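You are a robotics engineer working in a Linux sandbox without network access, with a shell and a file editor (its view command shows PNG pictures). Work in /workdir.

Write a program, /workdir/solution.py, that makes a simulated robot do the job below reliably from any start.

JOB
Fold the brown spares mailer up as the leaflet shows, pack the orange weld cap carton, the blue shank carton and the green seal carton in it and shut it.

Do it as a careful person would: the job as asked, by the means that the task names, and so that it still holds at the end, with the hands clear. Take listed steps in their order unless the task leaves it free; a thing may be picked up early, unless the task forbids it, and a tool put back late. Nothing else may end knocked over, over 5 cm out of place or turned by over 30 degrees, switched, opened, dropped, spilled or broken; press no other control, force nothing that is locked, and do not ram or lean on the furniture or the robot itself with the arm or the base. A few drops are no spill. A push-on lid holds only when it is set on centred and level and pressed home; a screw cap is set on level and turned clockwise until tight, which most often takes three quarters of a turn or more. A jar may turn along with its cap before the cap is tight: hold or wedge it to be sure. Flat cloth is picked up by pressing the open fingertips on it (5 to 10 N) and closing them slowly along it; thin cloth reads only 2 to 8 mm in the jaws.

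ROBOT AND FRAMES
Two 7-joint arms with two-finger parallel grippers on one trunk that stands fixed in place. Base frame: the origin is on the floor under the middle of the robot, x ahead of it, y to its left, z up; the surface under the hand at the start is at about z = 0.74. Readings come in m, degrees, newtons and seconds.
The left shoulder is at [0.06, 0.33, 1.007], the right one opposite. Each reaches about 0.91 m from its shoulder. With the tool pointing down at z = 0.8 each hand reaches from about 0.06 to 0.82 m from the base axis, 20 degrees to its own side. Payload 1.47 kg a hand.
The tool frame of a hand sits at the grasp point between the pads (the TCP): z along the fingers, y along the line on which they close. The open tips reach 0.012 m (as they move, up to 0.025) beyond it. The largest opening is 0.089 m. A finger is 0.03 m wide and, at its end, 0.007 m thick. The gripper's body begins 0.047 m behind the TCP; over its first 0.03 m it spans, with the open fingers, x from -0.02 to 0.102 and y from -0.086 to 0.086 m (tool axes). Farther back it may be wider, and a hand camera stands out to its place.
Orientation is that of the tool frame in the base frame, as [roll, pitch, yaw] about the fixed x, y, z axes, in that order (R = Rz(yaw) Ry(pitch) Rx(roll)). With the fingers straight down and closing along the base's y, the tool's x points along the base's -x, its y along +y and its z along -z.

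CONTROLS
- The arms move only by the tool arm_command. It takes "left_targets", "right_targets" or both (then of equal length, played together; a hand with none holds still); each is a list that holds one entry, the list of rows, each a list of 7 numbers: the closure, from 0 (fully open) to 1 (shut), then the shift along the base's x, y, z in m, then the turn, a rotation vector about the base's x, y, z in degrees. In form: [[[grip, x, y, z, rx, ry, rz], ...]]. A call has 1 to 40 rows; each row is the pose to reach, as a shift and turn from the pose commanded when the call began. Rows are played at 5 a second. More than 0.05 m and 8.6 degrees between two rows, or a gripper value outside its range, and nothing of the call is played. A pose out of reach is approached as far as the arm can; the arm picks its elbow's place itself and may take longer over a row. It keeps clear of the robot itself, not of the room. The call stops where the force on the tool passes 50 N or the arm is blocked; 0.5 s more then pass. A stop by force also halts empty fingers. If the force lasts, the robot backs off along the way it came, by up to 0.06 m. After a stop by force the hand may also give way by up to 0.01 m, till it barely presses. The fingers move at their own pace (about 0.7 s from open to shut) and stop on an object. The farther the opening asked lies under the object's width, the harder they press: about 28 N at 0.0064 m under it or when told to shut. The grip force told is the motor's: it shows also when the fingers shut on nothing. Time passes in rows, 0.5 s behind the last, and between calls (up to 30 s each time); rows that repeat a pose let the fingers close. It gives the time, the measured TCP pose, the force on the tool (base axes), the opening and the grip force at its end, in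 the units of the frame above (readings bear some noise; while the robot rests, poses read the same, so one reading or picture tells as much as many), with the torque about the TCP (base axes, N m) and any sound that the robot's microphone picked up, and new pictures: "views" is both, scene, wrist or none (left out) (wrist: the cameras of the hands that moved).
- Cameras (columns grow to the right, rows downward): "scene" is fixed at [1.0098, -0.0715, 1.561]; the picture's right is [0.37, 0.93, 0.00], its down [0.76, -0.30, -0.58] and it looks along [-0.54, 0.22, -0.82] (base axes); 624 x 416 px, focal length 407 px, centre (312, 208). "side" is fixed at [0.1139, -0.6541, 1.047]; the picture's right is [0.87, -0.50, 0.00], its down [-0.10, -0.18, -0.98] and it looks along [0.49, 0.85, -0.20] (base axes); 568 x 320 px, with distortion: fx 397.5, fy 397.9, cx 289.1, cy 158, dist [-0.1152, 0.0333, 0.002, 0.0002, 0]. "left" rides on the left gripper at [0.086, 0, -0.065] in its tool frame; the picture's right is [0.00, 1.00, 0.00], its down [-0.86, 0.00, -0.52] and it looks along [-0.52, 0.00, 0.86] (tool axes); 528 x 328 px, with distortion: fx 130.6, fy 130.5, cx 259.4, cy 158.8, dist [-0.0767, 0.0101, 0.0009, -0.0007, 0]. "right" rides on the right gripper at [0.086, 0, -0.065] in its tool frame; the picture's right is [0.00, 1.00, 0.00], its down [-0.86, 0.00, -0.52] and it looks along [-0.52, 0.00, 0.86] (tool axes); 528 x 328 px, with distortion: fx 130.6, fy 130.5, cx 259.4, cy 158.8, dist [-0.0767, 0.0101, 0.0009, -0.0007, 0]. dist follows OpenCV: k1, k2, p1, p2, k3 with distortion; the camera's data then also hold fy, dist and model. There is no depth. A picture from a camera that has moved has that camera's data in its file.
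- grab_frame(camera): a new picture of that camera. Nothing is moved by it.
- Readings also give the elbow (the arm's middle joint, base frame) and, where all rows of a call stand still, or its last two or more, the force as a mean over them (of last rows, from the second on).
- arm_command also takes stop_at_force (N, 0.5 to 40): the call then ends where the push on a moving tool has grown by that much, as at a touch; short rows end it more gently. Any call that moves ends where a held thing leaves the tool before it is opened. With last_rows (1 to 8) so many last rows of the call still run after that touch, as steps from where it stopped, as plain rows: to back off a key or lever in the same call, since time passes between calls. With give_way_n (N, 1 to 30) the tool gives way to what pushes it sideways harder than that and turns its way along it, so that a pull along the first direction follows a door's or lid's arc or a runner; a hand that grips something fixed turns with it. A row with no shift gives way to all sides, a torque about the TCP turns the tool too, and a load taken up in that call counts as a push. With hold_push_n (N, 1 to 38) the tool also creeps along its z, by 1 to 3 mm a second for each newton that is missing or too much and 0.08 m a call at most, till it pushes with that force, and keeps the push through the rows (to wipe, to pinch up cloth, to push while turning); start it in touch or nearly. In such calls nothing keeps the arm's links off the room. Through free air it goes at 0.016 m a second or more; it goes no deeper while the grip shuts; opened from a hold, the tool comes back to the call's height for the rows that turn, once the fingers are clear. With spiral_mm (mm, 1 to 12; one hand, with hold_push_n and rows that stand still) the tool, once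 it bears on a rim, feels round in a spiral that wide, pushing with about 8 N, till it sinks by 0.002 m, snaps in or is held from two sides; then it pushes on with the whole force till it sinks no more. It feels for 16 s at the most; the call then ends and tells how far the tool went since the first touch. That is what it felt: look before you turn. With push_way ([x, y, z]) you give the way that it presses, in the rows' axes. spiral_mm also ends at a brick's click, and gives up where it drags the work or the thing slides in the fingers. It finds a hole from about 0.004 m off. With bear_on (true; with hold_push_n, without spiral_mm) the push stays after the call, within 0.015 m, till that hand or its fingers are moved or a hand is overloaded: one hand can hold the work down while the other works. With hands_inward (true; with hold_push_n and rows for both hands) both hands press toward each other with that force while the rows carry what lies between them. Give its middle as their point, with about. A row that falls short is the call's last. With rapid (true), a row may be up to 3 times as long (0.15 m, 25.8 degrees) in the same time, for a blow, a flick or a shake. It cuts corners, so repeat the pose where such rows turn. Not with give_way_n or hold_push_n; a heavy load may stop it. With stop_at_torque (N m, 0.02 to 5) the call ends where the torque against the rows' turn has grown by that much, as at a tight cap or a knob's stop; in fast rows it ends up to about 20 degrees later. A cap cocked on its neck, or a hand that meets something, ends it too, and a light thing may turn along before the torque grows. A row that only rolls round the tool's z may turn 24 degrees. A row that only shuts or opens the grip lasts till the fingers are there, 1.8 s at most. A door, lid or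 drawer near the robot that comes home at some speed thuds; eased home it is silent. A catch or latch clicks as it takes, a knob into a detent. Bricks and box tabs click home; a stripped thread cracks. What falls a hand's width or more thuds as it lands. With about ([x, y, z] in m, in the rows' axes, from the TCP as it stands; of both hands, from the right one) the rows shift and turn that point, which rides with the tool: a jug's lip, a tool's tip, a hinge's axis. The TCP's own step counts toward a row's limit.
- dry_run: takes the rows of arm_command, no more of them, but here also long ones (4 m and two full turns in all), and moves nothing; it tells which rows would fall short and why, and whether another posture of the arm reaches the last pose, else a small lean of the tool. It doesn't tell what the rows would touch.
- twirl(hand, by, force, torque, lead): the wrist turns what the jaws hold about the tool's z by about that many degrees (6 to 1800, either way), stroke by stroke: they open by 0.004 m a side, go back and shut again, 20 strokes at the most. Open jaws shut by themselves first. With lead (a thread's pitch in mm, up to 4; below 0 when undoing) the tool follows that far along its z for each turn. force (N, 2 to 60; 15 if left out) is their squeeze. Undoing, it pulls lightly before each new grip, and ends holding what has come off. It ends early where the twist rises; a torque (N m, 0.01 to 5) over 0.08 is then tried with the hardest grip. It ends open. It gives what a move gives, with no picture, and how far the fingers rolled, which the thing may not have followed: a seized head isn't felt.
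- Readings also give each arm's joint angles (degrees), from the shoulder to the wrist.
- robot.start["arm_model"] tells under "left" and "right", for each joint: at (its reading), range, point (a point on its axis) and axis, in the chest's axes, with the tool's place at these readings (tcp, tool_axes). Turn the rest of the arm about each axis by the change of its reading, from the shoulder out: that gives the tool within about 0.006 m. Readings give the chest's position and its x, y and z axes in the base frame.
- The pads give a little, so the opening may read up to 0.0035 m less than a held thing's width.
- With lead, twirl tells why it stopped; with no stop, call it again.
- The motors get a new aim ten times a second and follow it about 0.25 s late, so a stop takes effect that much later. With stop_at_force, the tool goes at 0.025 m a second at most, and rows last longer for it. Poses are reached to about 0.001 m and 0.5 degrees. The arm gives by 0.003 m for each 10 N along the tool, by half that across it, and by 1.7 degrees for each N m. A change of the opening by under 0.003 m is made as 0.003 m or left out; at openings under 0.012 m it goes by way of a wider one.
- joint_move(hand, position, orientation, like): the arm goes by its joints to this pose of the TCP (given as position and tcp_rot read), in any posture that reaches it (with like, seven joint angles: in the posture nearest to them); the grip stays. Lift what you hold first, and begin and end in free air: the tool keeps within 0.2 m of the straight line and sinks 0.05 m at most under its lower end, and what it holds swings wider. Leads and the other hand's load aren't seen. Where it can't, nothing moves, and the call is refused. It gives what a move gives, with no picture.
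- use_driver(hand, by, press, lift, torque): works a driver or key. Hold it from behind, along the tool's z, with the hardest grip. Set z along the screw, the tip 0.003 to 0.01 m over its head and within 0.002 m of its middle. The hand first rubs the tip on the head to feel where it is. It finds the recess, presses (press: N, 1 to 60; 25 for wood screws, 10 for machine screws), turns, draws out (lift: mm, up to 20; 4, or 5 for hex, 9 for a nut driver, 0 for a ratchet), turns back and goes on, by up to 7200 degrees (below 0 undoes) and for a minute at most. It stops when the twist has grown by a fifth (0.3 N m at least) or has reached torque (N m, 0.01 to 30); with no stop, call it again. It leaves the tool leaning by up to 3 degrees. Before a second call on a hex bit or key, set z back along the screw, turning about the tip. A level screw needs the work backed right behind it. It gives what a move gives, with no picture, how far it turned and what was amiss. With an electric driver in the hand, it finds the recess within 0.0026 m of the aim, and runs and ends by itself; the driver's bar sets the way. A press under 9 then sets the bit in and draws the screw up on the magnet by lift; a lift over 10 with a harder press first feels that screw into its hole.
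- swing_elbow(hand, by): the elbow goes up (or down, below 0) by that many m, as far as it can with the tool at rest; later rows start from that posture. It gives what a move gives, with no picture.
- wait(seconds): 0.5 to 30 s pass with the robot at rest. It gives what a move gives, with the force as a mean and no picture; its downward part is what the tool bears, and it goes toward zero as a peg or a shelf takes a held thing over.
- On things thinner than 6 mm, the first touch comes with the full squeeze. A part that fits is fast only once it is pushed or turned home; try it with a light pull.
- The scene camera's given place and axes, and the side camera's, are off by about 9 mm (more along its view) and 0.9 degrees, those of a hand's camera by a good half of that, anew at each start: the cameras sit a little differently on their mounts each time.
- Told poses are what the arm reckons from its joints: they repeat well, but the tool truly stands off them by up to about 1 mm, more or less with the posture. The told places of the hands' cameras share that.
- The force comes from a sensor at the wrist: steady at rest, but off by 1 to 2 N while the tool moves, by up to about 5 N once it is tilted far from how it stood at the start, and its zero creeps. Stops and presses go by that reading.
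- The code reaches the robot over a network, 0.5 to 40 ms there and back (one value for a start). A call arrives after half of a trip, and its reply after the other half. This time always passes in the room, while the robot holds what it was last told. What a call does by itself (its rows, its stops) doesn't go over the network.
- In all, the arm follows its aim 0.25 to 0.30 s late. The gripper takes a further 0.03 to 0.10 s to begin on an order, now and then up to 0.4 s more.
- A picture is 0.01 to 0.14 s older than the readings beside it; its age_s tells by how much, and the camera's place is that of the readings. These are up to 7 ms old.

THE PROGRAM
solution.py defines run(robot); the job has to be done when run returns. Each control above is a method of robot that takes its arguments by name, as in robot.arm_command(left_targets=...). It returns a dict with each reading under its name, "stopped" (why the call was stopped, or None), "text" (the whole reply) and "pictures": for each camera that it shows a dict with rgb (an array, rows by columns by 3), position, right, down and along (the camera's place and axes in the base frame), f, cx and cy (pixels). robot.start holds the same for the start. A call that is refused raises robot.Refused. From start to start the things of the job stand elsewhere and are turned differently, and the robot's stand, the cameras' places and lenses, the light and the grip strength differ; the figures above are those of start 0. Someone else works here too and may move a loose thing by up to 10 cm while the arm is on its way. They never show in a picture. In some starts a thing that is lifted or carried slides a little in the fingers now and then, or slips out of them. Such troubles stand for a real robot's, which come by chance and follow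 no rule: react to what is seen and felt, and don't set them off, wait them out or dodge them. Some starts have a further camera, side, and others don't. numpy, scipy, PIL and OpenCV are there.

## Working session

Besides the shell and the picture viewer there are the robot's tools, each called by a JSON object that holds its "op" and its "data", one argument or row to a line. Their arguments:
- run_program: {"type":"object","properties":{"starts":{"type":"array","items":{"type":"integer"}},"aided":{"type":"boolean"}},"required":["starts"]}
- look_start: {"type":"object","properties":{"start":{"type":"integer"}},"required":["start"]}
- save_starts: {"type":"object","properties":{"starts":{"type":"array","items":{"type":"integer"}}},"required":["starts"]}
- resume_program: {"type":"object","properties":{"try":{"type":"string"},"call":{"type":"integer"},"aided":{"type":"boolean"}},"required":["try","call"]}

Start 0 reads:
t: 0.0
left_position: [0.4272, 0.3721, 1.0561]
left_tcp_rot: [179.9, 0.0, 179.9]
left_ft_force: [0.0, 0.0, 0.0]
left_ft_torque: [0.0, 0.0, 0.0]
left_grip_width: 0.0888
left_grip_force: 0.0
left_joint angles: [-49.8, -26.9, 34.6, 122.9, 15.1, 80.1, 159.0]
left_elbow: [0.022, 0.2389, 1.288]
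right_position: [0.3859, -0.064, 1.0794]
right_tcp_rot: [-180.0, 0.0, 180.0]
right_ft_force: [0.0, 0.0, 0.0]
right_ft_torque: [0.0, 0.0, 0.0]
right_grip_width: 0.0888
right_grip_force: 0.0
right_joint angles: [37.6, -11.3, 1.4, 110.5, 0.3, 80.8, -141.0]
right_elbow: [0.0551, -0.3319, 1.305]
chest position: [-0.0002, -0.0, 1.0069]
chest axes: [[1.0, 0.0, 0.0], [0.0, 1.0, 0.0], [0.0, 0.0, 1.0]]
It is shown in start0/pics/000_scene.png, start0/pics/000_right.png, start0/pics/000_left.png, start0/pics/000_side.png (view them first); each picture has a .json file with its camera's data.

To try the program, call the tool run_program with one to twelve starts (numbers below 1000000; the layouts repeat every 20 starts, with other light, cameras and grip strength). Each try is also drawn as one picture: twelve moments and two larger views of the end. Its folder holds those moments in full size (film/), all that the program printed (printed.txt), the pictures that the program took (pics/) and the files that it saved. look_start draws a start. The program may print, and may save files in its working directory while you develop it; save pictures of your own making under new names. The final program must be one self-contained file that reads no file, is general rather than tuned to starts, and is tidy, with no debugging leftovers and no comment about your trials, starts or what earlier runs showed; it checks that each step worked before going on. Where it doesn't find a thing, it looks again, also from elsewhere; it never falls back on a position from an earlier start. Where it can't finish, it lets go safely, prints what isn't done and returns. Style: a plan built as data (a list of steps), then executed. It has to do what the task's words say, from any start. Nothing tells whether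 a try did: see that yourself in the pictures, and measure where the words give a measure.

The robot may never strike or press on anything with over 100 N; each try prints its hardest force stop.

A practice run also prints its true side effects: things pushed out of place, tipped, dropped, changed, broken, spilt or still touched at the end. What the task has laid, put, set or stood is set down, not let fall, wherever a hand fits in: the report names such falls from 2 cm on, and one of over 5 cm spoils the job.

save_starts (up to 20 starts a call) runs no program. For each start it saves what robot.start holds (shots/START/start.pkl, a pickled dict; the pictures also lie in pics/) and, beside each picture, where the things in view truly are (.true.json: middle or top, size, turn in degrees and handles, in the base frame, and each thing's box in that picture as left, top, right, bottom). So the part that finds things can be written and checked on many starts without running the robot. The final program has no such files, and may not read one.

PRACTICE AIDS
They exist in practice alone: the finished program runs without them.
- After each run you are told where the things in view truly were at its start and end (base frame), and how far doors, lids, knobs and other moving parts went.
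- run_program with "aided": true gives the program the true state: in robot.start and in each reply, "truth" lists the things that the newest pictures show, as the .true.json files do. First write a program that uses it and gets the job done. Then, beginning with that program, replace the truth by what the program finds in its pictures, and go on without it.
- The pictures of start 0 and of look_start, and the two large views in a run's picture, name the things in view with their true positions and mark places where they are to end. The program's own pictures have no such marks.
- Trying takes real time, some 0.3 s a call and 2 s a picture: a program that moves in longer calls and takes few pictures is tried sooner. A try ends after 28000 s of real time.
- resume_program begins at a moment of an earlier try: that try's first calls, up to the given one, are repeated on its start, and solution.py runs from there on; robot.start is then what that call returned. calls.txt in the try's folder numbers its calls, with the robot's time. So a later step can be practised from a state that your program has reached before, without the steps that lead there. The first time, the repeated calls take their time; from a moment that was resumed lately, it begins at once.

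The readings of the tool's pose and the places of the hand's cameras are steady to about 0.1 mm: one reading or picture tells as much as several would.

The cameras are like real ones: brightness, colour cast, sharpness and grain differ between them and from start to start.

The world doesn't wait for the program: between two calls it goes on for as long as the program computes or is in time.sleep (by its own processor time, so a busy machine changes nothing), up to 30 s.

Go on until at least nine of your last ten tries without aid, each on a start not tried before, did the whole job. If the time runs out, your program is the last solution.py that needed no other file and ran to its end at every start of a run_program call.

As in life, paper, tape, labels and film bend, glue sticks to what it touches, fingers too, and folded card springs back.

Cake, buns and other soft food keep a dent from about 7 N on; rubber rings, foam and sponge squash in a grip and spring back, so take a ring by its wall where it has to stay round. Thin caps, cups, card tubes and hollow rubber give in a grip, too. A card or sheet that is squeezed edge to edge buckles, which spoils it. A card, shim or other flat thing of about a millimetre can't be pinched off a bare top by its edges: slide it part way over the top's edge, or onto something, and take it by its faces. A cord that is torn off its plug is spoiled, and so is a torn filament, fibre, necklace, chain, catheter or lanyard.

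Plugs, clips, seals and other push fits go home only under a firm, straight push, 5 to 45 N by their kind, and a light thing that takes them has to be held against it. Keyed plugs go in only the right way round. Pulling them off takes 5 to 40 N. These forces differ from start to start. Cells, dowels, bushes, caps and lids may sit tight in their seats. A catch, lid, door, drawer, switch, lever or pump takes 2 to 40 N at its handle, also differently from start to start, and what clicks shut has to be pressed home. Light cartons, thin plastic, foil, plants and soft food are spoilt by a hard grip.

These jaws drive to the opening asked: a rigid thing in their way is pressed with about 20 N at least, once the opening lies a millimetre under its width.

```bash
cd /workdir; ls -laR . | head -50; cat start0/pics/*.json; nproc; free -g; python3 -c "import cv2, scipy, numpy; print(cv2.__version__, scipy.__version__, numpy.__version__)"; pip list 2>/dev/null
```

```text
.:
total 16
drwxr-xr-x  4 agent agent 4096 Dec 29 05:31 .
drwxr-xr-x 22 root  root  4096 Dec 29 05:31 ..
drwxr-xr-x  2 agent agent 4096 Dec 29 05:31 pics
drwxr-xr-x  3 agent agent 4096 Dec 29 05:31 start0

./pics:
total 8
drwxr-xr-x 2 agent agent 4096 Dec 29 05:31 .
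drwxr-xr-x 4 agent agent 4096 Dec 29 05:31 ..

./start0:
total 12
drwxr-xr-x 3 agent agent 4096 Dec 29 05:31 .
drwxr-xr-x 4 agent agent 4096 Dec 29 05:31 ..
drwxr-xr-x 2 agent agent 4096 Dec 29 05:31 pics

./start0/pics:
total 1312
drwxr-xr-x 2 agent agent   4096 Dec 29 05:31 .
drwxr-xr-x 3 agent agent   4096 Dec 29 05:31 ..
-rw-r--r-- 1 agent agent    273 Jan  1  1970 000_left.json
-rw-r--r-- 1 agent agent 270542 Jan  1  1970 000_left.png
-rw-r--r-- 1 agent agent    276 Jan  1  1970 000_right.json
-rw-r--r-- 1 agent agent 299040 Jan  1  1970 000_right.png
-rw-r--r-- 1 agent agent    197 Jan  1  1970 000_scene.json
-rw-r--r-- 1 agent agent 426316 Jan  1  1970 000_scene.png
-rw-r--r-- 1 agent agent    272 Jan  1  1970 000_side.json
-rw-r--r-- 1 agent agent 308880 Jan  1  1970 000_side.png
{"position": [0.3408, 0.3731, 1.1203], "right": [0.002, 1.0, -0.0003], "down": [0.8559, -0.0016, 0.517], "along": [0.517, -0.0013, -0.8559], "f": 130.6, "cx": 259.4, "cy": 158.8, "fy": 130.5, "dist": [-0.0767, 0.0101, 0.0009, -0.0007, 0], "model": "radial", "age_s": 0.033}{"position": [0.2994, -0.064, 1.1432], "right": [0.0011, 1.0, -0.0014], "down": [0.8556, -0.0003, 0.5178], "along": [0.5178, -0.0017, -0.8556], "f": 130.6, "cx": 259.4, "cy": 158.8, "fy": 130.5, "dist": [-0.0767, 0.0101, 0.0009, -0.0007, 0], "model": "radial", "age_s": 0.022}{"position": [1.0098, -0.0715, 1.561], "right": [0.3733, 0.9277, 0.0], "down": [0.7568, -0.3046, -0.5784], "along": [-0.5366, 0.2159, -0.8158], "f": 407.2, "cx": 312.0, "cy": 208.0, "age_s": 0.033}{"position": [0.1139, -0.6541, 1.047], "right": [0.8663, -0.4995, 0.0], "down": [-0.1021, -0.177, -0.9789], "along": [0.489, 0.848, -0.2043], "f": 397.5, "cx": 289.1, "cy": 158.0, "fy": 397.9, "dist": [-0.1152, 0.0333, 0.002, 0.0002, 0], "model": "radial",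 "age_s": 0.017}2
               total        used        free      shared  buff/cache   available
Mem:               3           0           3           0           0           3
Swap:              0           0           0
4.12.0 1.16.1 2.3.5
```

View /workdir/start0/pics/000_scene.png

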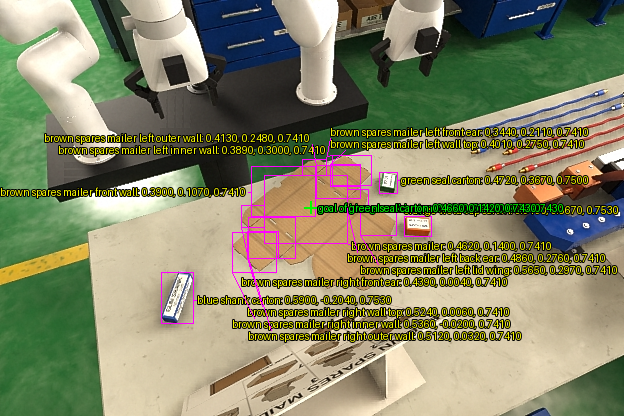

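View /workdir/start0/pics/000_right.png

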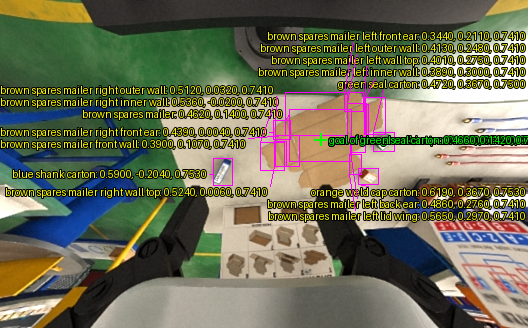

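View /workdir/start0/pics/000_left.png

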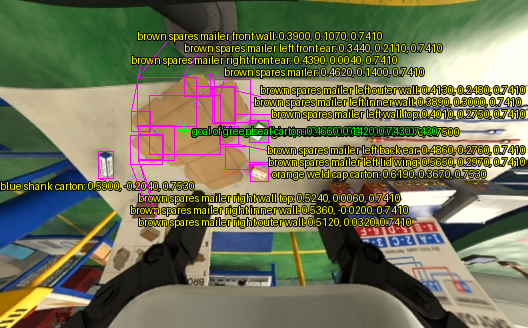

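View /workdir/start0/pics/000_side.png

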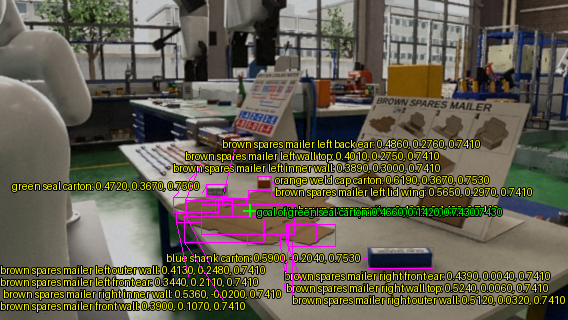

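{"op": "save_starts", "data": {
  "starts": [0,1,2,3,4,5,6,7,8,9,10,11,12,13,14,15,16,17,18,19]
}}

```text
shots/0: start.pkl, pics/000_scene.true.json, pics/000_right.true.json, pics/000_left.true.json, pics/000_side.true.json
shots/1: start.pkl, pics/000_scene.true.json, pics/000_right.true.json, pics/000_left.true.json, pics/000_side.true.json
shots/2: start.pkl, pics/000_scene.true.json, pics/000_right.true.json, pics/000_left.true.json, pics/000_side.true.json
shots/3: start.pkl, pics/000_scene.true.json, pics/000_right.true.json, pics/000_left.true.json, pics/000_side.true.json
shots/4: start.pkl, pics/000_scene.true.json, pics/000_right.true.json, pics/000_left.true.json, pics/000_side.true.json
shots/5: start.pkl, pics/000_scene.true.json, pics/000_right.true.json, pics/000_left.true.json, pics/000_side.true.json
shots/6: start.pkl, pics/000_scene.true.json, pics/000_right.true.json, pics/000_left.true.json, pics/000_side.true.json
shots/7: start.pkl, pics/000_scene.true.json, pics/000_right.true.json, pics/000_left.true.json, pics/000_side.true.json
shots/8: start.pkl, pics/000_scene.true.json, pics/000_right.true.json, pics/000_left.true.json, pics/000_side.true.json
shots/9: start.pkl, pics/000_scene.true.json, pics/000_right.true.json, pics/000_left.true.json, pics/000_side.true.json
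shots/10: start.pkl, pics/000_scene.true.json, pics/000_right.true.json, pics/000_left.true.json, pics/000_side.true.json
shots/11: start.pkl, pics/000_scene.true.json, pics/000_right.true.json, pics/000_left.true.json, pics/000_side.true.json
shots/12: start.pkl, pics/000_scene.true.json, pics/000_right.true.json, pics/000_left.true.json, pics/000_side.true.json
shots/13: start.pkl, pics/000_scene.true.json, pics/000_right.true.json, pics/000_left.true.json, pics/000_side.true.json
shots/14: start.pkl, pics/000_scene.true.json, pics/000_right.true.json, pics/000_left.true.json, pics/000_side.true.json
shots/15: start.pkl, pics/000_scene.true.json, pics/000_right.true.json, pics/000_left.true.json, pics/000_side.true.json
shots/16: start.pkl, pics/000_scene.true.json, pics/000_right.true.json, pics/000_left.true.json, pics/000_side.true.json
shots/17: start.pkl, pics/000_scene.true.json, pics/000_right.true.json, pics/000_left.true.json, pics/000_side.true.json
shots/18: start.pkl, pics/000_scene.true.json, pics/000_right.true.json, pics/000_left.true.json, pics/000_side.true.json
shots/19: start.pkl, pics/000_scene.true.json, pics/000_right.true.json, pics/000_left.true.json, pics/000_side.true.json
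```

```bash
cd /workdir; ls shots/0 shots/0/pics; cat shots/0/pics/000_scene.true.json; python3 -c "
import pickle
s=pickle.load(open('shots/0/start.pkl','rb'))
for k,v in s.items():
    if k=='pictures':
        for c,p in v.items(): print(c,{a:(b if a!='rgb' else b.shape) for a,b in p.items()})
    else: print(k,':',v)
"
```

```text
shots/0:
pics
start.pkl

shots/0/pics:
000_left.json
000_left.png
000_left.true.json
000_right.json
000_right.png
000_right.true.json
000_scene.json
000_scene.png
000_scene.true.json
000_side.json
000_side.png
000_side.true.json
{"time_s": 0.0, "things": [{"name": "brown spares mailer", "centre": [0.462, 0.14, 0.741], "size": [0.186, 0.108, 0.003], "yaw": -65.0, "tilt": 0, "foot_top_z": [0.74, 0.743], "box": [264, 175, 347, 243]}, {"name": "orange weld cap carton", "centre": [0.619, 0.367, 0.753], "size": [0.056, 0.038, 0.026], "yaw": -116.0, "tilt": 0, "foot_top_z": [0.74, 0.766], "box": [404, 216, 431, 236]}, {"name": "brown spares mailer inside", "top": [0.466, 0.142, 0.743], "size": [0.142, 0.081], "yaw": -65.0}, {"name": "blue shank carton", "centre": [0.59, -0.204, 0.753], "size": [0.105, 0.028, 0.026], "yaw": 149.0, "tilt": 0, "foot_top_z": [0.74, 0.766], "box": [161, 272, 193, 323]}, {"name": "green seal carton", "centre": [0.472, 0.367, 0.75], "size": [0.048, 0.038, 0.02], "yaw": -35.0, "tilt": 0, "foot_top_z": [0.74, 0.76], "box": [379, 172, 397, 193]}, {"name": "brown spares mailer left inner wall", "centre": [0.389, 0.3, 0.741], "handles": [[0.382, 0.316, 0.741]], "moves": "turns", "axis": [0.91, 0.42, 0.0], "pivot": [0.399, 0.277, 0.741], "now": 0.0, "shut_open": [90.0, 0.0], "box": [332, 155, 371, 185]}, {"name": "brown spares mailer left wall top", "centre": [0.401, 0.275, 0.741], "moves": "turns", "axis": [0.91, 0.42, 0.0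], "pivot": [0.402, 0.271, 0.741], "now": 0.0, "shut_open": [90.0, 0.0], "box": [330, 164, 360, 186]}, {"name": "brown spares mailer left back ear", "centre": [0.486, 0.276, 0.741], "handles": [[0.475, 0.291, 0.741]], "moves": "turns", "axis": [0.91, 0.42, 0.0], "pivot": [0.498, 0.255, 0.741], "now": 0.0, "shut_open": [90.0, 0.0], "box": [347, 189, 368, 209]}, {"name": "brown spares mailer left outer wall", "centre": [0.413, 0.248, 0.741], "moves": "turns", "axis": [0.91, 0.42, 0.0], "pivot": [0.424, 0.225, 0.741], "now": -0.0, "shut_open": [90.0, 0.0], "box": [316, 165, 360, 198]}, {"name": "brown spares mailer right front ear", "centre": [0.439, 0.004, 0.741], "handles": [[0.45, -0.011, 0.741]], "moves": "turns", "axis": [-0.91, -0.42, 0.0], "pivot": [0.427, 0.025, 0.741], "now": -0.0, "shut_open": [90.0, 0.0], "box": [241, 205, 264, 227]}, {"name": "brown spares mailer left lid wing", "centre": [0.565, 0.297, 0.741], "handles": [[0.569, 0.317, 0.741]], "moves": "turns", "axis": [0.91, 0.42, 0.0], "pivot": [0.57, 0.28, 0.741], "now": 0.0, "shut_open": [90.0, 0.0], "box": [360, 210, 396, 235]}, {"name": "brown spares mailer left front ear", "centre": [0.344, 0.211, 0.741], "handles": [[0.34, 0.229, 0.741]], "moves": "turns", "axis": [0.91, 0.42, 0.0], "pivot": [0.352, 0.188, 0.741], "now": -0.0, "shut_open": [90.0, 0.0], "box": [302, 159, 326, 175]}, {"name": "brown spares mailer right wall top", "centre": [0.524, 0.006, 0.741], "moves": "turns", "axis": [-0.91, -0.42, 0.0], "pivot": [0.523, 0.009, 0.741], "now": 0.0, "shut_open": [90.0, 0.0], "box": [247, 231, 278, 258]}, {"name": "brown spares mailer right inner wall", "centre": [0.536, -0.02, 0.741], "handles": [[0.543, -0.036, 0.741]], "moves": "turns", "axis": [-0.91, -0.42, 0.0], "pivot": [0.525, 0.003, 0.741], "now":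 0.0, "shut_open": [90.0, 0.0], "box": [232, 232, 276, 272]}, {"name": "brown spares mailer right outer wall", "centre": [0.512, 0.032, 0.741], "moves": "turns", "axis": [-0.91, -0.42, 0.0], "pivot": [0.501, 0.055, 0.741], "now": -0.0, "shut_open": [90.0, 0.0], "box": [248, 217, 295, 258]}, {"name": "brown spares mailer front wall", "centre": [0.39, 0.107, 0.741], "moves": "turns", "axis": [-0.42, 0.91, 0.0], "pivot": [0.413, 0.118, 0.741], "now": 0.0, "shut_open": [90.0, 0.0], "box": [251, 166, 315, 216]}]}stopped : None
text : t: 0.0
left_position: [0.4272, 0.3721, 1.0561]
left_tcp_rot: [179.9, 0.0, 179.9]
left_ft_force: [0.0, 0.0, 0.0]
left_ft_torque: [0.0, 0.0, 0.0]
left_grip_width: 0.0888
left_grip_force: 0.0
left_joint angles: [-49.8, -26.9, 34.6, 122.9, 15.1, 80.1, 159.0]
left_elbow: [0.022, 0.2389, 1.288]
right_position: [0.3859, -0.064, 1.0794]
right_tcp_rot: [-180.0, 0.0, 180.0]
right_ft_force: [0.0, 0.0, 0.0]
right_ft_torque: [0.0, 0.0, 0.0]
right_grip_width: 0.0888
right_grip_force: 0.0
right_joint angles: [37.6, -11.3, 1.4, 110.5, 0.3, 80.8, -141.0]
right_elbow: [0.0551, -0.3319, 1.305]
chest position: [-0.0002, -0.0, 1.0069]
chest axes: [[1.0, 0.0, 0.0], [0.0, 1.0, 0.0], [0.0, 0.0, 1.0]]
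t : 0.0
left_position : [0.4272, 0.3721, 1.0561]
left_tcp_rot : [179.9, 0.0, 179.9]
left_ft_force : [0.0, 0.0, 0.0]
left_ft_torque : [0.0, 0.0, 0.0]
left_grip_width : 0.0888
left_grip_force : 0.0
left_joint angles : [-49.8, -26.9, 34.6, 122.9, 15.1, 80.1, 159.0]
left_elbow : [0.022, 0.2389, 1.288]
right_position : [0.3859, -0.064, 1.0794]
right_tcp_rot : [-180.0, 0.0, 180.0]
right_ft_force : [0.0, 0.0, 0.0]
right_ft_torque : [0.0, 0.0, 0.0]
right_grip_width : 0.0888
right_grip_force : 0.0
right_joint angles : [37.6, -11.3, 1.4, 110.5, 0.3, 80.8, -141.0]
right_elbow : [0.0551, -0.3319, 1.305]
chest position : [-0.0002, -0.0, 1.0069]
chest axes : [[1.0, 0.0, 0.0], [0.0, 1.0, 0.0], [0.0, 0.0, 1.0]]
scene {'position': array([ 1.0098, -0.0715,  1.561 ]), 'right': array([0.3733, 0.9277, 0.    ]), 'down': array([ 0.7568, -0.3046, -0.5784]), 'along': array([-0.5366,  0.2159, -0.8158]), 'f': 407.2, 'cx': 312.0, 'cy': 208.0, 'age_s': 0.033, 'rgb': (416, 624, 3)}
right {'position': array([ 0.2994, -0.064 ,  1.1432]), 'right': array([ 0.0011,  1.    , -0.0014]), 'down': array([ 8.556e-01, -3.000e-04,  5.178e-01]), 'along': array([ 0.5178, -0.0017, -0.8556]), 'f': 130.6, 'cx': 259.4, 'cy': 158.8, 'fy': 130.5, 'dist': array([-0.0767,  0.0101,  0.0009, -0.0007,  0.    ]), 'model': 'radial', 'age_s': 0.022, 'rgb': (328, 528, 3)}
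left {'position': array([0.3408, 0.3731, 1.1203]), 'right': array([ 2.e-03,  1.e+00, -3.e-04]), 'down': array([ 0.8559, -0.0016,  0.517 ]), 'along': array([ 0.517 , -0.0013, -0.8559]), 'f': 130.6, 'cx': 259.4, 'cy': 158.8, 'fy': 130.5, 'dist': array([-0.0767,  0.0101,  0.0009, -0.0007,  0.    ]), 'model': 'radial', 'age_s': 0.033, 'rgb': (328, 528, 3)}
side {'position': array([ 0.1139, -0.6541,  1.047 ]), 'right': array([ 0.8663, -0.4995,  0.    ]), 'down': array([-0.1021, -0.177 , -0.9789]), 'along': array([ 0.489 ,  0.848 , -0.2043]), 'f': 397.5, 'cx': 289.1, 'cy': 158.0, 'fy': 397.9, 'dist': array([-0.1152,  0.0333,  0.002 ,  0.0002,  0.    ]), 'model': 'radial', 'age_s': 0.017, 'rgb': (320, 568, 3)}
arm_model : {'left': {'at': [-49.82, -26.94, 34.56, 122.91, 15.07, 80.14, 159.02], 'range': [[-175.0, 175.0], [-116.0, 118.0], [-175.0, 175.0], [-3.0, 181.0], [-175.0, 175.0], [-95.0, 178.0], [-175.0, 175.0]], 'point': [[0.06, 0.33, 0.0], [0.06, 0.33, 0.0], [-0.0256, 0.2286, 0.2612], [0.022, 0.2388, 0.2808], [0.3564, 0.345, 0.2959], [0.3564, 0.345, 0.2959], [0.4273, 0.3722, 0.1989]], 'axis': [[0.0, 0.0, -1.0], [-0.7641, 0.6451, 0.0], [0.2923, 0.3462, -0.8915], [-0.3029, 0.9177, 0.257], [-0.9203, -0.3518, 0.1712], [-0.3569, 0.9342, 0.0009], [0.0002, -0.0009, 1.0]], 'slides': [False, False, False, False, False, False, False], 'tcp': [0.4273, 0.3723, 0.0491], 'tool_axes': [[-1.0, 0.0012, 0.0002], [0.0012, 1.0, 0.0009], [-0.0002, 0.0009, -1.0]]}, 'right': {'at': [37.6, -11.26, 1.44, 110.47, 0.26, 80.76, -141.02], 'range': [[-175.0, 175.0], [-116.0, 118.0], [-175.0, 175.0], [-3.0, 181.0], [-175.0, 175.0], [-95.0, 178.0], [-175.0, 175.0]], 'point': [[0.06, -0.33, 0.0], [0.06, -0.33, 0.0], [0.0147, -0.3649, 0.2874], [0.0547, -0.3324, 0.2976], [0.3269, -0.1117, 0.3193], [0.3269,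 -0.1117, 0.3193], [0.3861, -0.0639, 0.2223]], 'axis': [[0.0, 0.0, 1.0], [-0.6102, 0.7922, 0.0], [-0.1547, -0.1191, 0.9808], [-0.6296, 0.7769, -0.0049], [0.7674, 0.6208, -0.1601], [-0.629, 0.7774, -0.0003], [0.0007, 0.0001, -1.0]], 'slides': [False, False, False, False, False, False, False], 'tcp': [0.3861, -0.0639, 0.0725], 'tool_axes': [[-1.0, 0.0, -0.0007], [0.0, 1.0, 0.0001], [0.0007, 0.0001, -1.0]]}}
```

```bash
cd /workdir; mkdir -p v; python3 -c "
import pickle,cv2,numpy as np
S=[pickle.load(open(f'shots/{i}/start.pkl','rb')) for i in range(20)]
for i,s in enumerate(S):
    print(i,s['left_position'],s['left_tcp_rot'],s['right_position'],s['right_tcp_rot'],list(s['pictures']),s['chest position'], s['pictures']['scene']['position'], s['pictures']['scene']['f'],s['pictures']['scene']['rgb'].shape, s['pictures']['left']['rgb'].shape, s['pictures']['left']['f'])
s=S[0]
for c in s['pictures']:
    cv2.imwrite(f'v/s0_{c}.png',cv2.resize(s['pictures'][c]['rgb'][:,:,::-1],None,fx=2.5,fy=2.5,interpolation=cv2.INTER_CUBIC))
for k in range(2):
  rows=[]
  for r in range(4):
    rows.append(np.hstack([cv2.resize(S[min(19,k*12+r*3+c)]['pictures']['scene']['rgb'],(624,416)) for c in range(3)]))
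  cv2.imwrite(f'v/all{k}.png',np.vstack(rows)[:,:,::-1])
"
python3 -c "
import json
for i in range(20):
    T={}
    for c in ['scene','left','right','side']:
        try: d=json.load(open(f'/workdir/shots/{i}/pics/000_{c}.true.json'))
        except: continue
        for t in d['things']: T[t['name']]=t
    print(i,[(n[:8],T[n]['centre'],T[n]['size'],T[n]['yaw']) for n in ['brown spares mailer','orange weld cap carton','blue shank carton','green seal carton'] if n in T], len(T))
"
```

```text
0 [0.4272, 0.3721, 1.0561] [179.9, 0.0, 179.9] [0.3859, -0.064, 1.0794] [-180.0, 0.0, 180.0] ['scene', 'right', 'left', 'side'] [-0.0002, -0.0, 1.0069] [ 1.0098 -0.0715  1.561 ] 407.2 (416, 624, 3) (328, 528, 3) 130.6
1 [0.46, 0.2719, 1.0343] [-180.0, 0.1, -180.0] [0.4784, -0.1107, 1.0193] [-180.0, 0.0, 179.9] ['scene', 'right', 'left', 'side'] [0.0, -0.0001, 1.007] [0.1808 1.0046 1.5294] 571.5 (416, 624, 3) (328, 528, 3) 130.6
2 [0.4513, 0.2613, 0.9981] [-180.0, 0.0, -179.9] [0.3774, -0.1044, 1.0815] [180.0, 0.0, -180.0] ['scene', 'right', 'left', 'side'] [0.0, -0.0001, 1.0069] [ 0.2323 -0.8889  1.6923] 571.5 (416, 624, 3) (328, 528, 3) 130.6
3 [0.4487, 0.1132, 1.0083] [-180.0, 0.0, -180.0] [0.4121, -0.2114, 1.0524] [-180.0, 0.1, 179.9] ['scene', 'right', 'left', 'side'] [-0.0001, -0.0, 1.007] [0.2009 0.7488 1.4591] 507.2 (416, 624, 3) (328, 528, 3) 130.6
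4 [0.4388, 0.4215, 1.0241] [180.0, 0.0, -180.0] [0.4626, -0.0127, 1.0541] [180.0, 0.0, -180.0] ['scene', 'right', 'left', 'side'] [-0.0002, 0.0, 1.007] [0.8932 0.4819 1.5056] 485.8 (416, 624, 3) (328, 528, 3) 130.6
5 [0.4603, 0.2358, 1.0787] [180.0, 0.0, 180.0] [0.44, -0.1434, 0.9931] [180.0, 0.0, 180.0] ['scene', 'right', 'left', 'side'] [0.0, 0.0, 1.0069] [ 0.3479 -1.0494  1.484 ] 571.5 (416, 624, 3) (328, 528, 3) 130.6
6 [0.4252, 0.1817, 1.012] [-180.0, 0.0, 179.9] [0.447, -0.1199, 0.9891] [-180.0, 0.0, 180.0] ['scene', 'right', 'left', 'side'] [0.0, 0.0002, 1.0068] [ 0.0555 -0.7127  1.347 ] 571.5 (416, 624, 3) (328, 528, 3) 130.6
7 [0.4377, 0.153, 1.0096] [-180.0, 0.1, -179.9] [0.4301, -0.1704, 1.0198] [180.0, 0.0, -180.0] ['scene', 'right', 'left', 'side'] [0.0, -0.0001, 1.0069] [0.9625 0.2768 1.5929] 478.4 (416, 624, 3) (328, 528, 3) 130.6
8 [0.4583, 0.3704, 1.01] [180.0, 0.0, -180.0] [0.3882, -0.0526, 1.0621] [-180.0, 0.0, -180.0] ['scene', 'right', 'left', 'side'] [0.0, 0.0, 1.0071] [ 0.1502 -0.6961  1.3837] 499.9 (416, 624, 3) (328, 528, 3) 130.6
9 [0.3843, 0.2577, 1.0822] [-180.0, 0.0, -179.9] [0.3865, -0.0623, 1.0621] [-180.0, 0.0, -180.0] ['scene', 'right', 'left', 'side'] [0.0, -0.0001, 1.007] [0.3036 0.7677 1.2982] 495.9 (416, 624, 3) (328, 528, 3) 130.6
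10 [0.4345, 0.3105, 1.0133] [-180.0, 0.1, -180.0] [0.4447, -0.1265, 1.0113] [-180.0, -0.1, 180.0] ['scene', 'right', 'left', 'side'] [-0.0, -0.0, 1.0069] [0.1198 0.9531 1.546 ] 571.5 (416, 624, 3) (328, 528, 3) 130.6
11 [0.5613, 0.341, 0.9947] [180.0, 0.0, -179.9] [0.4513, -0.1034, 1.0092] [-180.0, 0.0, 180.0] ['scene', 'right', 'left', 'side'] [-0.0, 0.0, 1.0069] [-0.0154  0.477   1.5343] 498.2 (416, 624, 3) (328, 528, 3) 130.6
12 [0.5022, 0.383, 1.015] [180.0, 0.1, 179.9] [0.4567, -0.0728, 1.0442] [179.9, 0.0, 180.0] ['scene', 'right', 'left', 'side'] [0.0001, -0.0002, 1.0068] [ 0.1185 -0.6493  1.3718] 459.2 (416, 624, 3) (328, 528, 3) 130.6
13 [0.4818, 0.4036, 1.015] [-179.9, 0.0, -179.9] [0.39, -0.0312, 1.054] [180.0, 0.0, 180.0] ['scene', 'right', 'left', 'side'] [-0.0, 0.0, 1.0071] [0.0928 0.8085 1.3199] 536.7 (416, 624, 3) (328, 528, 3) 130.6
14 [0.442, 0.232, 1.0245] [180.0, 0.0, -180.0] [0.4461, -0.1238, 0.9768] [179.9, 0.1, -179.9] ['scene', 'right', 'left', 'side'] [-0.0, -0.0, 1.007] [ 0.3846 -0.619   1.4964] 416.0 (416, 624, 3) (328, 528, 3) 130.6
15 [0.5698, 0.3329, 0.9733] [180.0, 0.0, -179.9] [0.3666, -0.138, 1.0794] [-180.0, 0.0, -180.0] ['scene', 'right', 'left', 'side'] [0.0001, -0.0001, 1.0069] [0.147  0.4376 1.5328] 467.7 (416, 624, 3) (328, 528, 3) 130.6
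16 [0.4308, 0.168, 1.0508] [179.9, -0.1, 179.9] [0.4132, -0.2072, 1.0657] [179.9, -0.1, -179.9] ['scene', 'right', 'left', 'side'] [0.0, 0.0001, 1.0071] [ 0.3691 -0.6568  1.4758] 444.6 (416, 624, 3) (328, 528, 3) 130.6
17 [0.4078, 0.219, 1.0422] [180.0, 0.0, 180.0] [0.4253, -0.1838, 1.0464] [180.0, 0.1, 179.9] ['scene', 'right', 'left', 'side'] [0.0, -0.0001, 1.0069] [0.4518 0.7087 1.5041] 488.2 (416, 624, 3) (328, 528, 3) 130.6
18 [0.4405, 0.2656, 1.0502] [-179.9, 0.0, -179.9] [0.4426, -0.1349, 1.0231] [180.0, 0.0, 180.0] ['scene', 'right', 'left', 'side'] [-0.0, 0.0, 1.007] [ 0.093  -0.6153  1.375 ] 571.5 (416, 624, 3) (328, 528, 3) 130.6
19 [0.3634, 0.286, 1.0823] [-180.0, 0.0, -180.0] [0.4532, -0.0964, 1.0122] [-179.9, 0.1, 179.9] ['scene', 'right', 'left', 'side'] [0.0001, 0.0001, 1.0071] [0.3854 0.9044 1.4436] 468.3 (416, 624, 3) (328, 528, 3) 130.6
0 [('brown sp', [0.462, 0.14, 0.741], [0.186, 0.108, 0.003], -65.0), ('orange w', [0.619, 0.367, 0.753], [0.056, 0.038, 0.026], -116.0), ('blue sha', [0.59, -0.204, 0.753], [0.105, 0.028, 0.026], 149.0), ('green se', [0.472, 0.367, 0.75], [0.048, 0.038, 0.02], -35.0)] 16
1 [('brown sp', [0.683, 0.064, 0.741], [0.186, 0.108, 0.003], 57.0), ('orange w', [0.723, 0.292, 0.753], [0.056, 0.038, 0.026], -73.0), ('blue sha', [0.488, -0.12, 0.753], [0.105, 0.028, 0.026], 30.0), ('green se', [0.585, 0.33, 0.75], [0.048, 0.038, 0.02], 127.0)] 16
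2 [('brown sp', [0.447, -0.069, 0.741], [0.186, 0.108, 0.003], 12.0), ('orange w', [0.437, 0.29, 0.753], [0.056, 0.038, 0.026], 15.0), ('blue sha', [0.358, -0.292, 0.753], [0.105, 0.028, 0.026], -35.0), ('green se', [0.378, 0.389, 0.75], [0.048, 0.038, 0.02], -87.0)] 16
3 [('brown sp', [0.472, -0.154, 0.741], [0.186, 0.108, 0.003], 86.0), ('orange w', [0.332, 0.345, 0.753], [0.056, 0.038, 0.026], 154.0), ('blue sha', [0.346, -0.324, 0.753], [0.105, 0.028, 0.026], -52.0), ('green se', [0.347, 0.097, 0.75], [0.048, 0.038, 0.02], -91.0)] 16
4 [('brown sp', [0.456, 0.075, 0.741], [0.186, 0.108, 0.003], 136.0), ('orange w', [0.544, 0.428, 0.753], [0.056, 0.038, 0.026], 152.0), ('blue sha', [0.385, -0.25, 0.753], [0.105, 0.028, 0.026], -87.0), ('green se', [0.381, 0.364, 0.75], [0.048, 0.038, 0.02], 30.0)] 16
5 [('brown sp', [0.615, -0.033, 0.741], [0.186, 0.108, 0.003], 107.0), ('orange w', [0.584, 0.335, 0.753], [0.056, 0.038, 0.026], -104.0), ('blue sha', [0.459, -0.318, 0.753], [0.105, 0.028, 0.026], 129.0), ('green se', [0.45, 0.229, 0.75], [0.048, 0.038, 0.02], -144.0)] 16
6 [('brown sp', [0.48, 0.012, 0.741], [0.186, 0.108, 0.003], 37.0), ('orange w', [0.41, 0.283, 0.753], [0.056, 0.038, 0.026], 25.0), ('blue sha', [0.545, -0.329, 0.753], [0.105, 0.028, 0.026], -44.0), ('green se', [0.606, 0.264, 0.75], [0.048, 0.038, 0.02], -19.0)] 16
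7 [('brown sp', [0.42, -0.09, 0.741], [0.186, 0.108, 0.003], -15.0), ('orange w', [0.441, 0.254, 0.753], [0.056, 0.038, 0.026], -138.0), ('blue sha', [0.303, -0.371, 0.753], [0.105, 0.028, 0.026], -129.0), ('green se', [0.298, 0.343, 0.75], [0.048, 0.038, 0.02], 10.0)] 16
8 [('brown sp', [0.339, 0.031, 0.741], [0.186, 0.108, 0.003], -106.0), ('orange w', [0.26, 0.4, 0.753], [0.056, 0.038, 0.026], 61.0), ('blue sha', [0.33, -0.254, 0.753], [0.105, 0.028, 0.026], 153.0), ('green se', [0.405, 0.382, 0.75], [0.048, 0.038, 0.02], 154.0)] 16
9 [('brown sp', [0.557, 0.003, 0.741], [0.186, 0.108, 0.003], -15.0), ('orange w', [0.562, 0.381, 0.753], [0.056, 0.038, 0.026], -81.0), ('blue sha', [0.595, -0.164, 0.753], [0.105, 0.028, 0.026], -13.0), ('green se', [0.675, 0.331, 0.75], [0.048, 0.038, 0.02], 110.0)] 16
10 [('brown sp', [0.536, 0.072, 0.741], [0.186, 0.108, 0.003], 70.0), ('orange w', [0.563, 0.33, 0.753], [0.056, 0.038, 0.026], -34.0), ('blue sha', [0.567, -0.293, 0.753], [0.105, 0.028, 0.026], 85.0), ('green se', [0.642, 0.358, 0.75], [0.048, 0.038, 0.02], -104.0)] 16
11 [('brown sp', [0.445, 0.05, 0.741], [0.186, 0.108, 0.003], -99.0), ('orange w', [0.409, 0.374, 0.753], [0.056, 0.038, 0.026], 71.0), ('blue sha', [0.387, -0.355, 0.753], [0.105, 0.028, 0.026], 2.0), ('green se', [0.615, 0.353, 0.75], [0.048, 0.038, 0.02], -17.0)] 16
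12 [('brown sp', [0.4, 0.005, 0.741], [0.186, 0.108, 0.003], -97.0), ('orange w', [0.305, 0.416, 0.753], [0.056, 0.038, 0.026], -145.0), ('blue sha', [0.327, -0.283, 0.753], [0.105, 0.028, 0.026], -29.0), ('green se', [0.343, 0.257, 0.75], [0.048, 0.038, 0.02], 49.0)] 16
13 [('brown sp', [0.488, 0.122, 0.741], [0.186, 0.108, 0.003], 69.0), ('orange w', [0.359, 0.365, 0.753], [0.056, 0.038, 0.026], 163.0), ('blue sha', [0.365, -0.078, 0.753], [0.105, 0.028, 0.026], -40.0), ('green se', [0.417, 0.435, 0.75], [0.048, 0.038, 0.02], 3.0)] 16
14 [('brown sp', [0.415, 0.028, 0.741], [0.186, 0.108, 0.003], -138.0), ('orange w', [0.605, 0.36, 0.753], [0.056, 0.038, 0.026], 153.0), ('blue sha', [0.565, -0.31, 0.753], [0.105, 0.028, 0.026], -33.0), ('green se', [0.4, 0.257, 0.75], [0.048, 0.038, 0.02], -21.0)] 16
15 [('brown sp', [0.504, -0.005, 0.741], [0.186, 0.108, 0.003], 51.0), ('orange w', [0.624, 0.266, 0.753], [0.056, 0.038, 0.026], -37.0), ('blue sha', [0.322, -0.275, 0.753], [0.105, 0.028, 0.026], 62.0), ('green se', [0.448, 0.277, 0.75], [0.048, 0.038, 0.02], -6.0)] 16
16 [('brown sp', [0.543, -0.024, 0.741], [0.186, 0.108, 0.003], -116.0), ('orange w', [0.629, 0.22, 0.753], [0.056, 0.038, 0.026], -163.0), ('blue sha', [0.548, -0.345, 0.753], [0.105, 0.028, 0.026], 90.0), ('green se', [0.526, 0.237, 0.75], [0.048, 0.038, 0.02], -72.0)] 16
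17 [('brown sp', [0.609, -0.048, 0.741], [0.186, 0.108, 0.003], 46.0), ('orange w', [0.511, 0.26, 0.753], [0.056, 0.038, 0.026], -2.0), ('blue sha', [0.578, -0.3, 0.753], [0.105, 0.028, 0.026], 31.0), ('green se', [0.478, 0.356, 0.75], [0.048, 0.038, 0.02], -13.0)] 16
18 [('brown sp', [0.499, 0.034, 0.741], [0.186, 0.108, 0.003], -118.0), ('orange w', [0.396, 0.21, 0.753], [0.056, 0.038, 0.026], -89.0), ('blue sha', [0.582, -0.273, 0.753], [0.105, 0.028, 0.026], 60.0), ('green se', [0.493, 0.261, 0.75], [0.048, 0.038, 0.02], -167.0)] 16
19 [('brown sp', [0.604, 0.067, 0.741], [0.186, 0.108, 0.003], -37.0), ('orange w', [0.453, 0.512, 0.753], [0.056, 0.038, 0.026], -141.0), ('blue sha', [0.511, -0.156, 0.753], [0.105, 0.028, 0.026], 178.0), ('green se', [0.553, 0.328, 0.75], [0.048, 0.038, 0.02], 93.0)] 16
```

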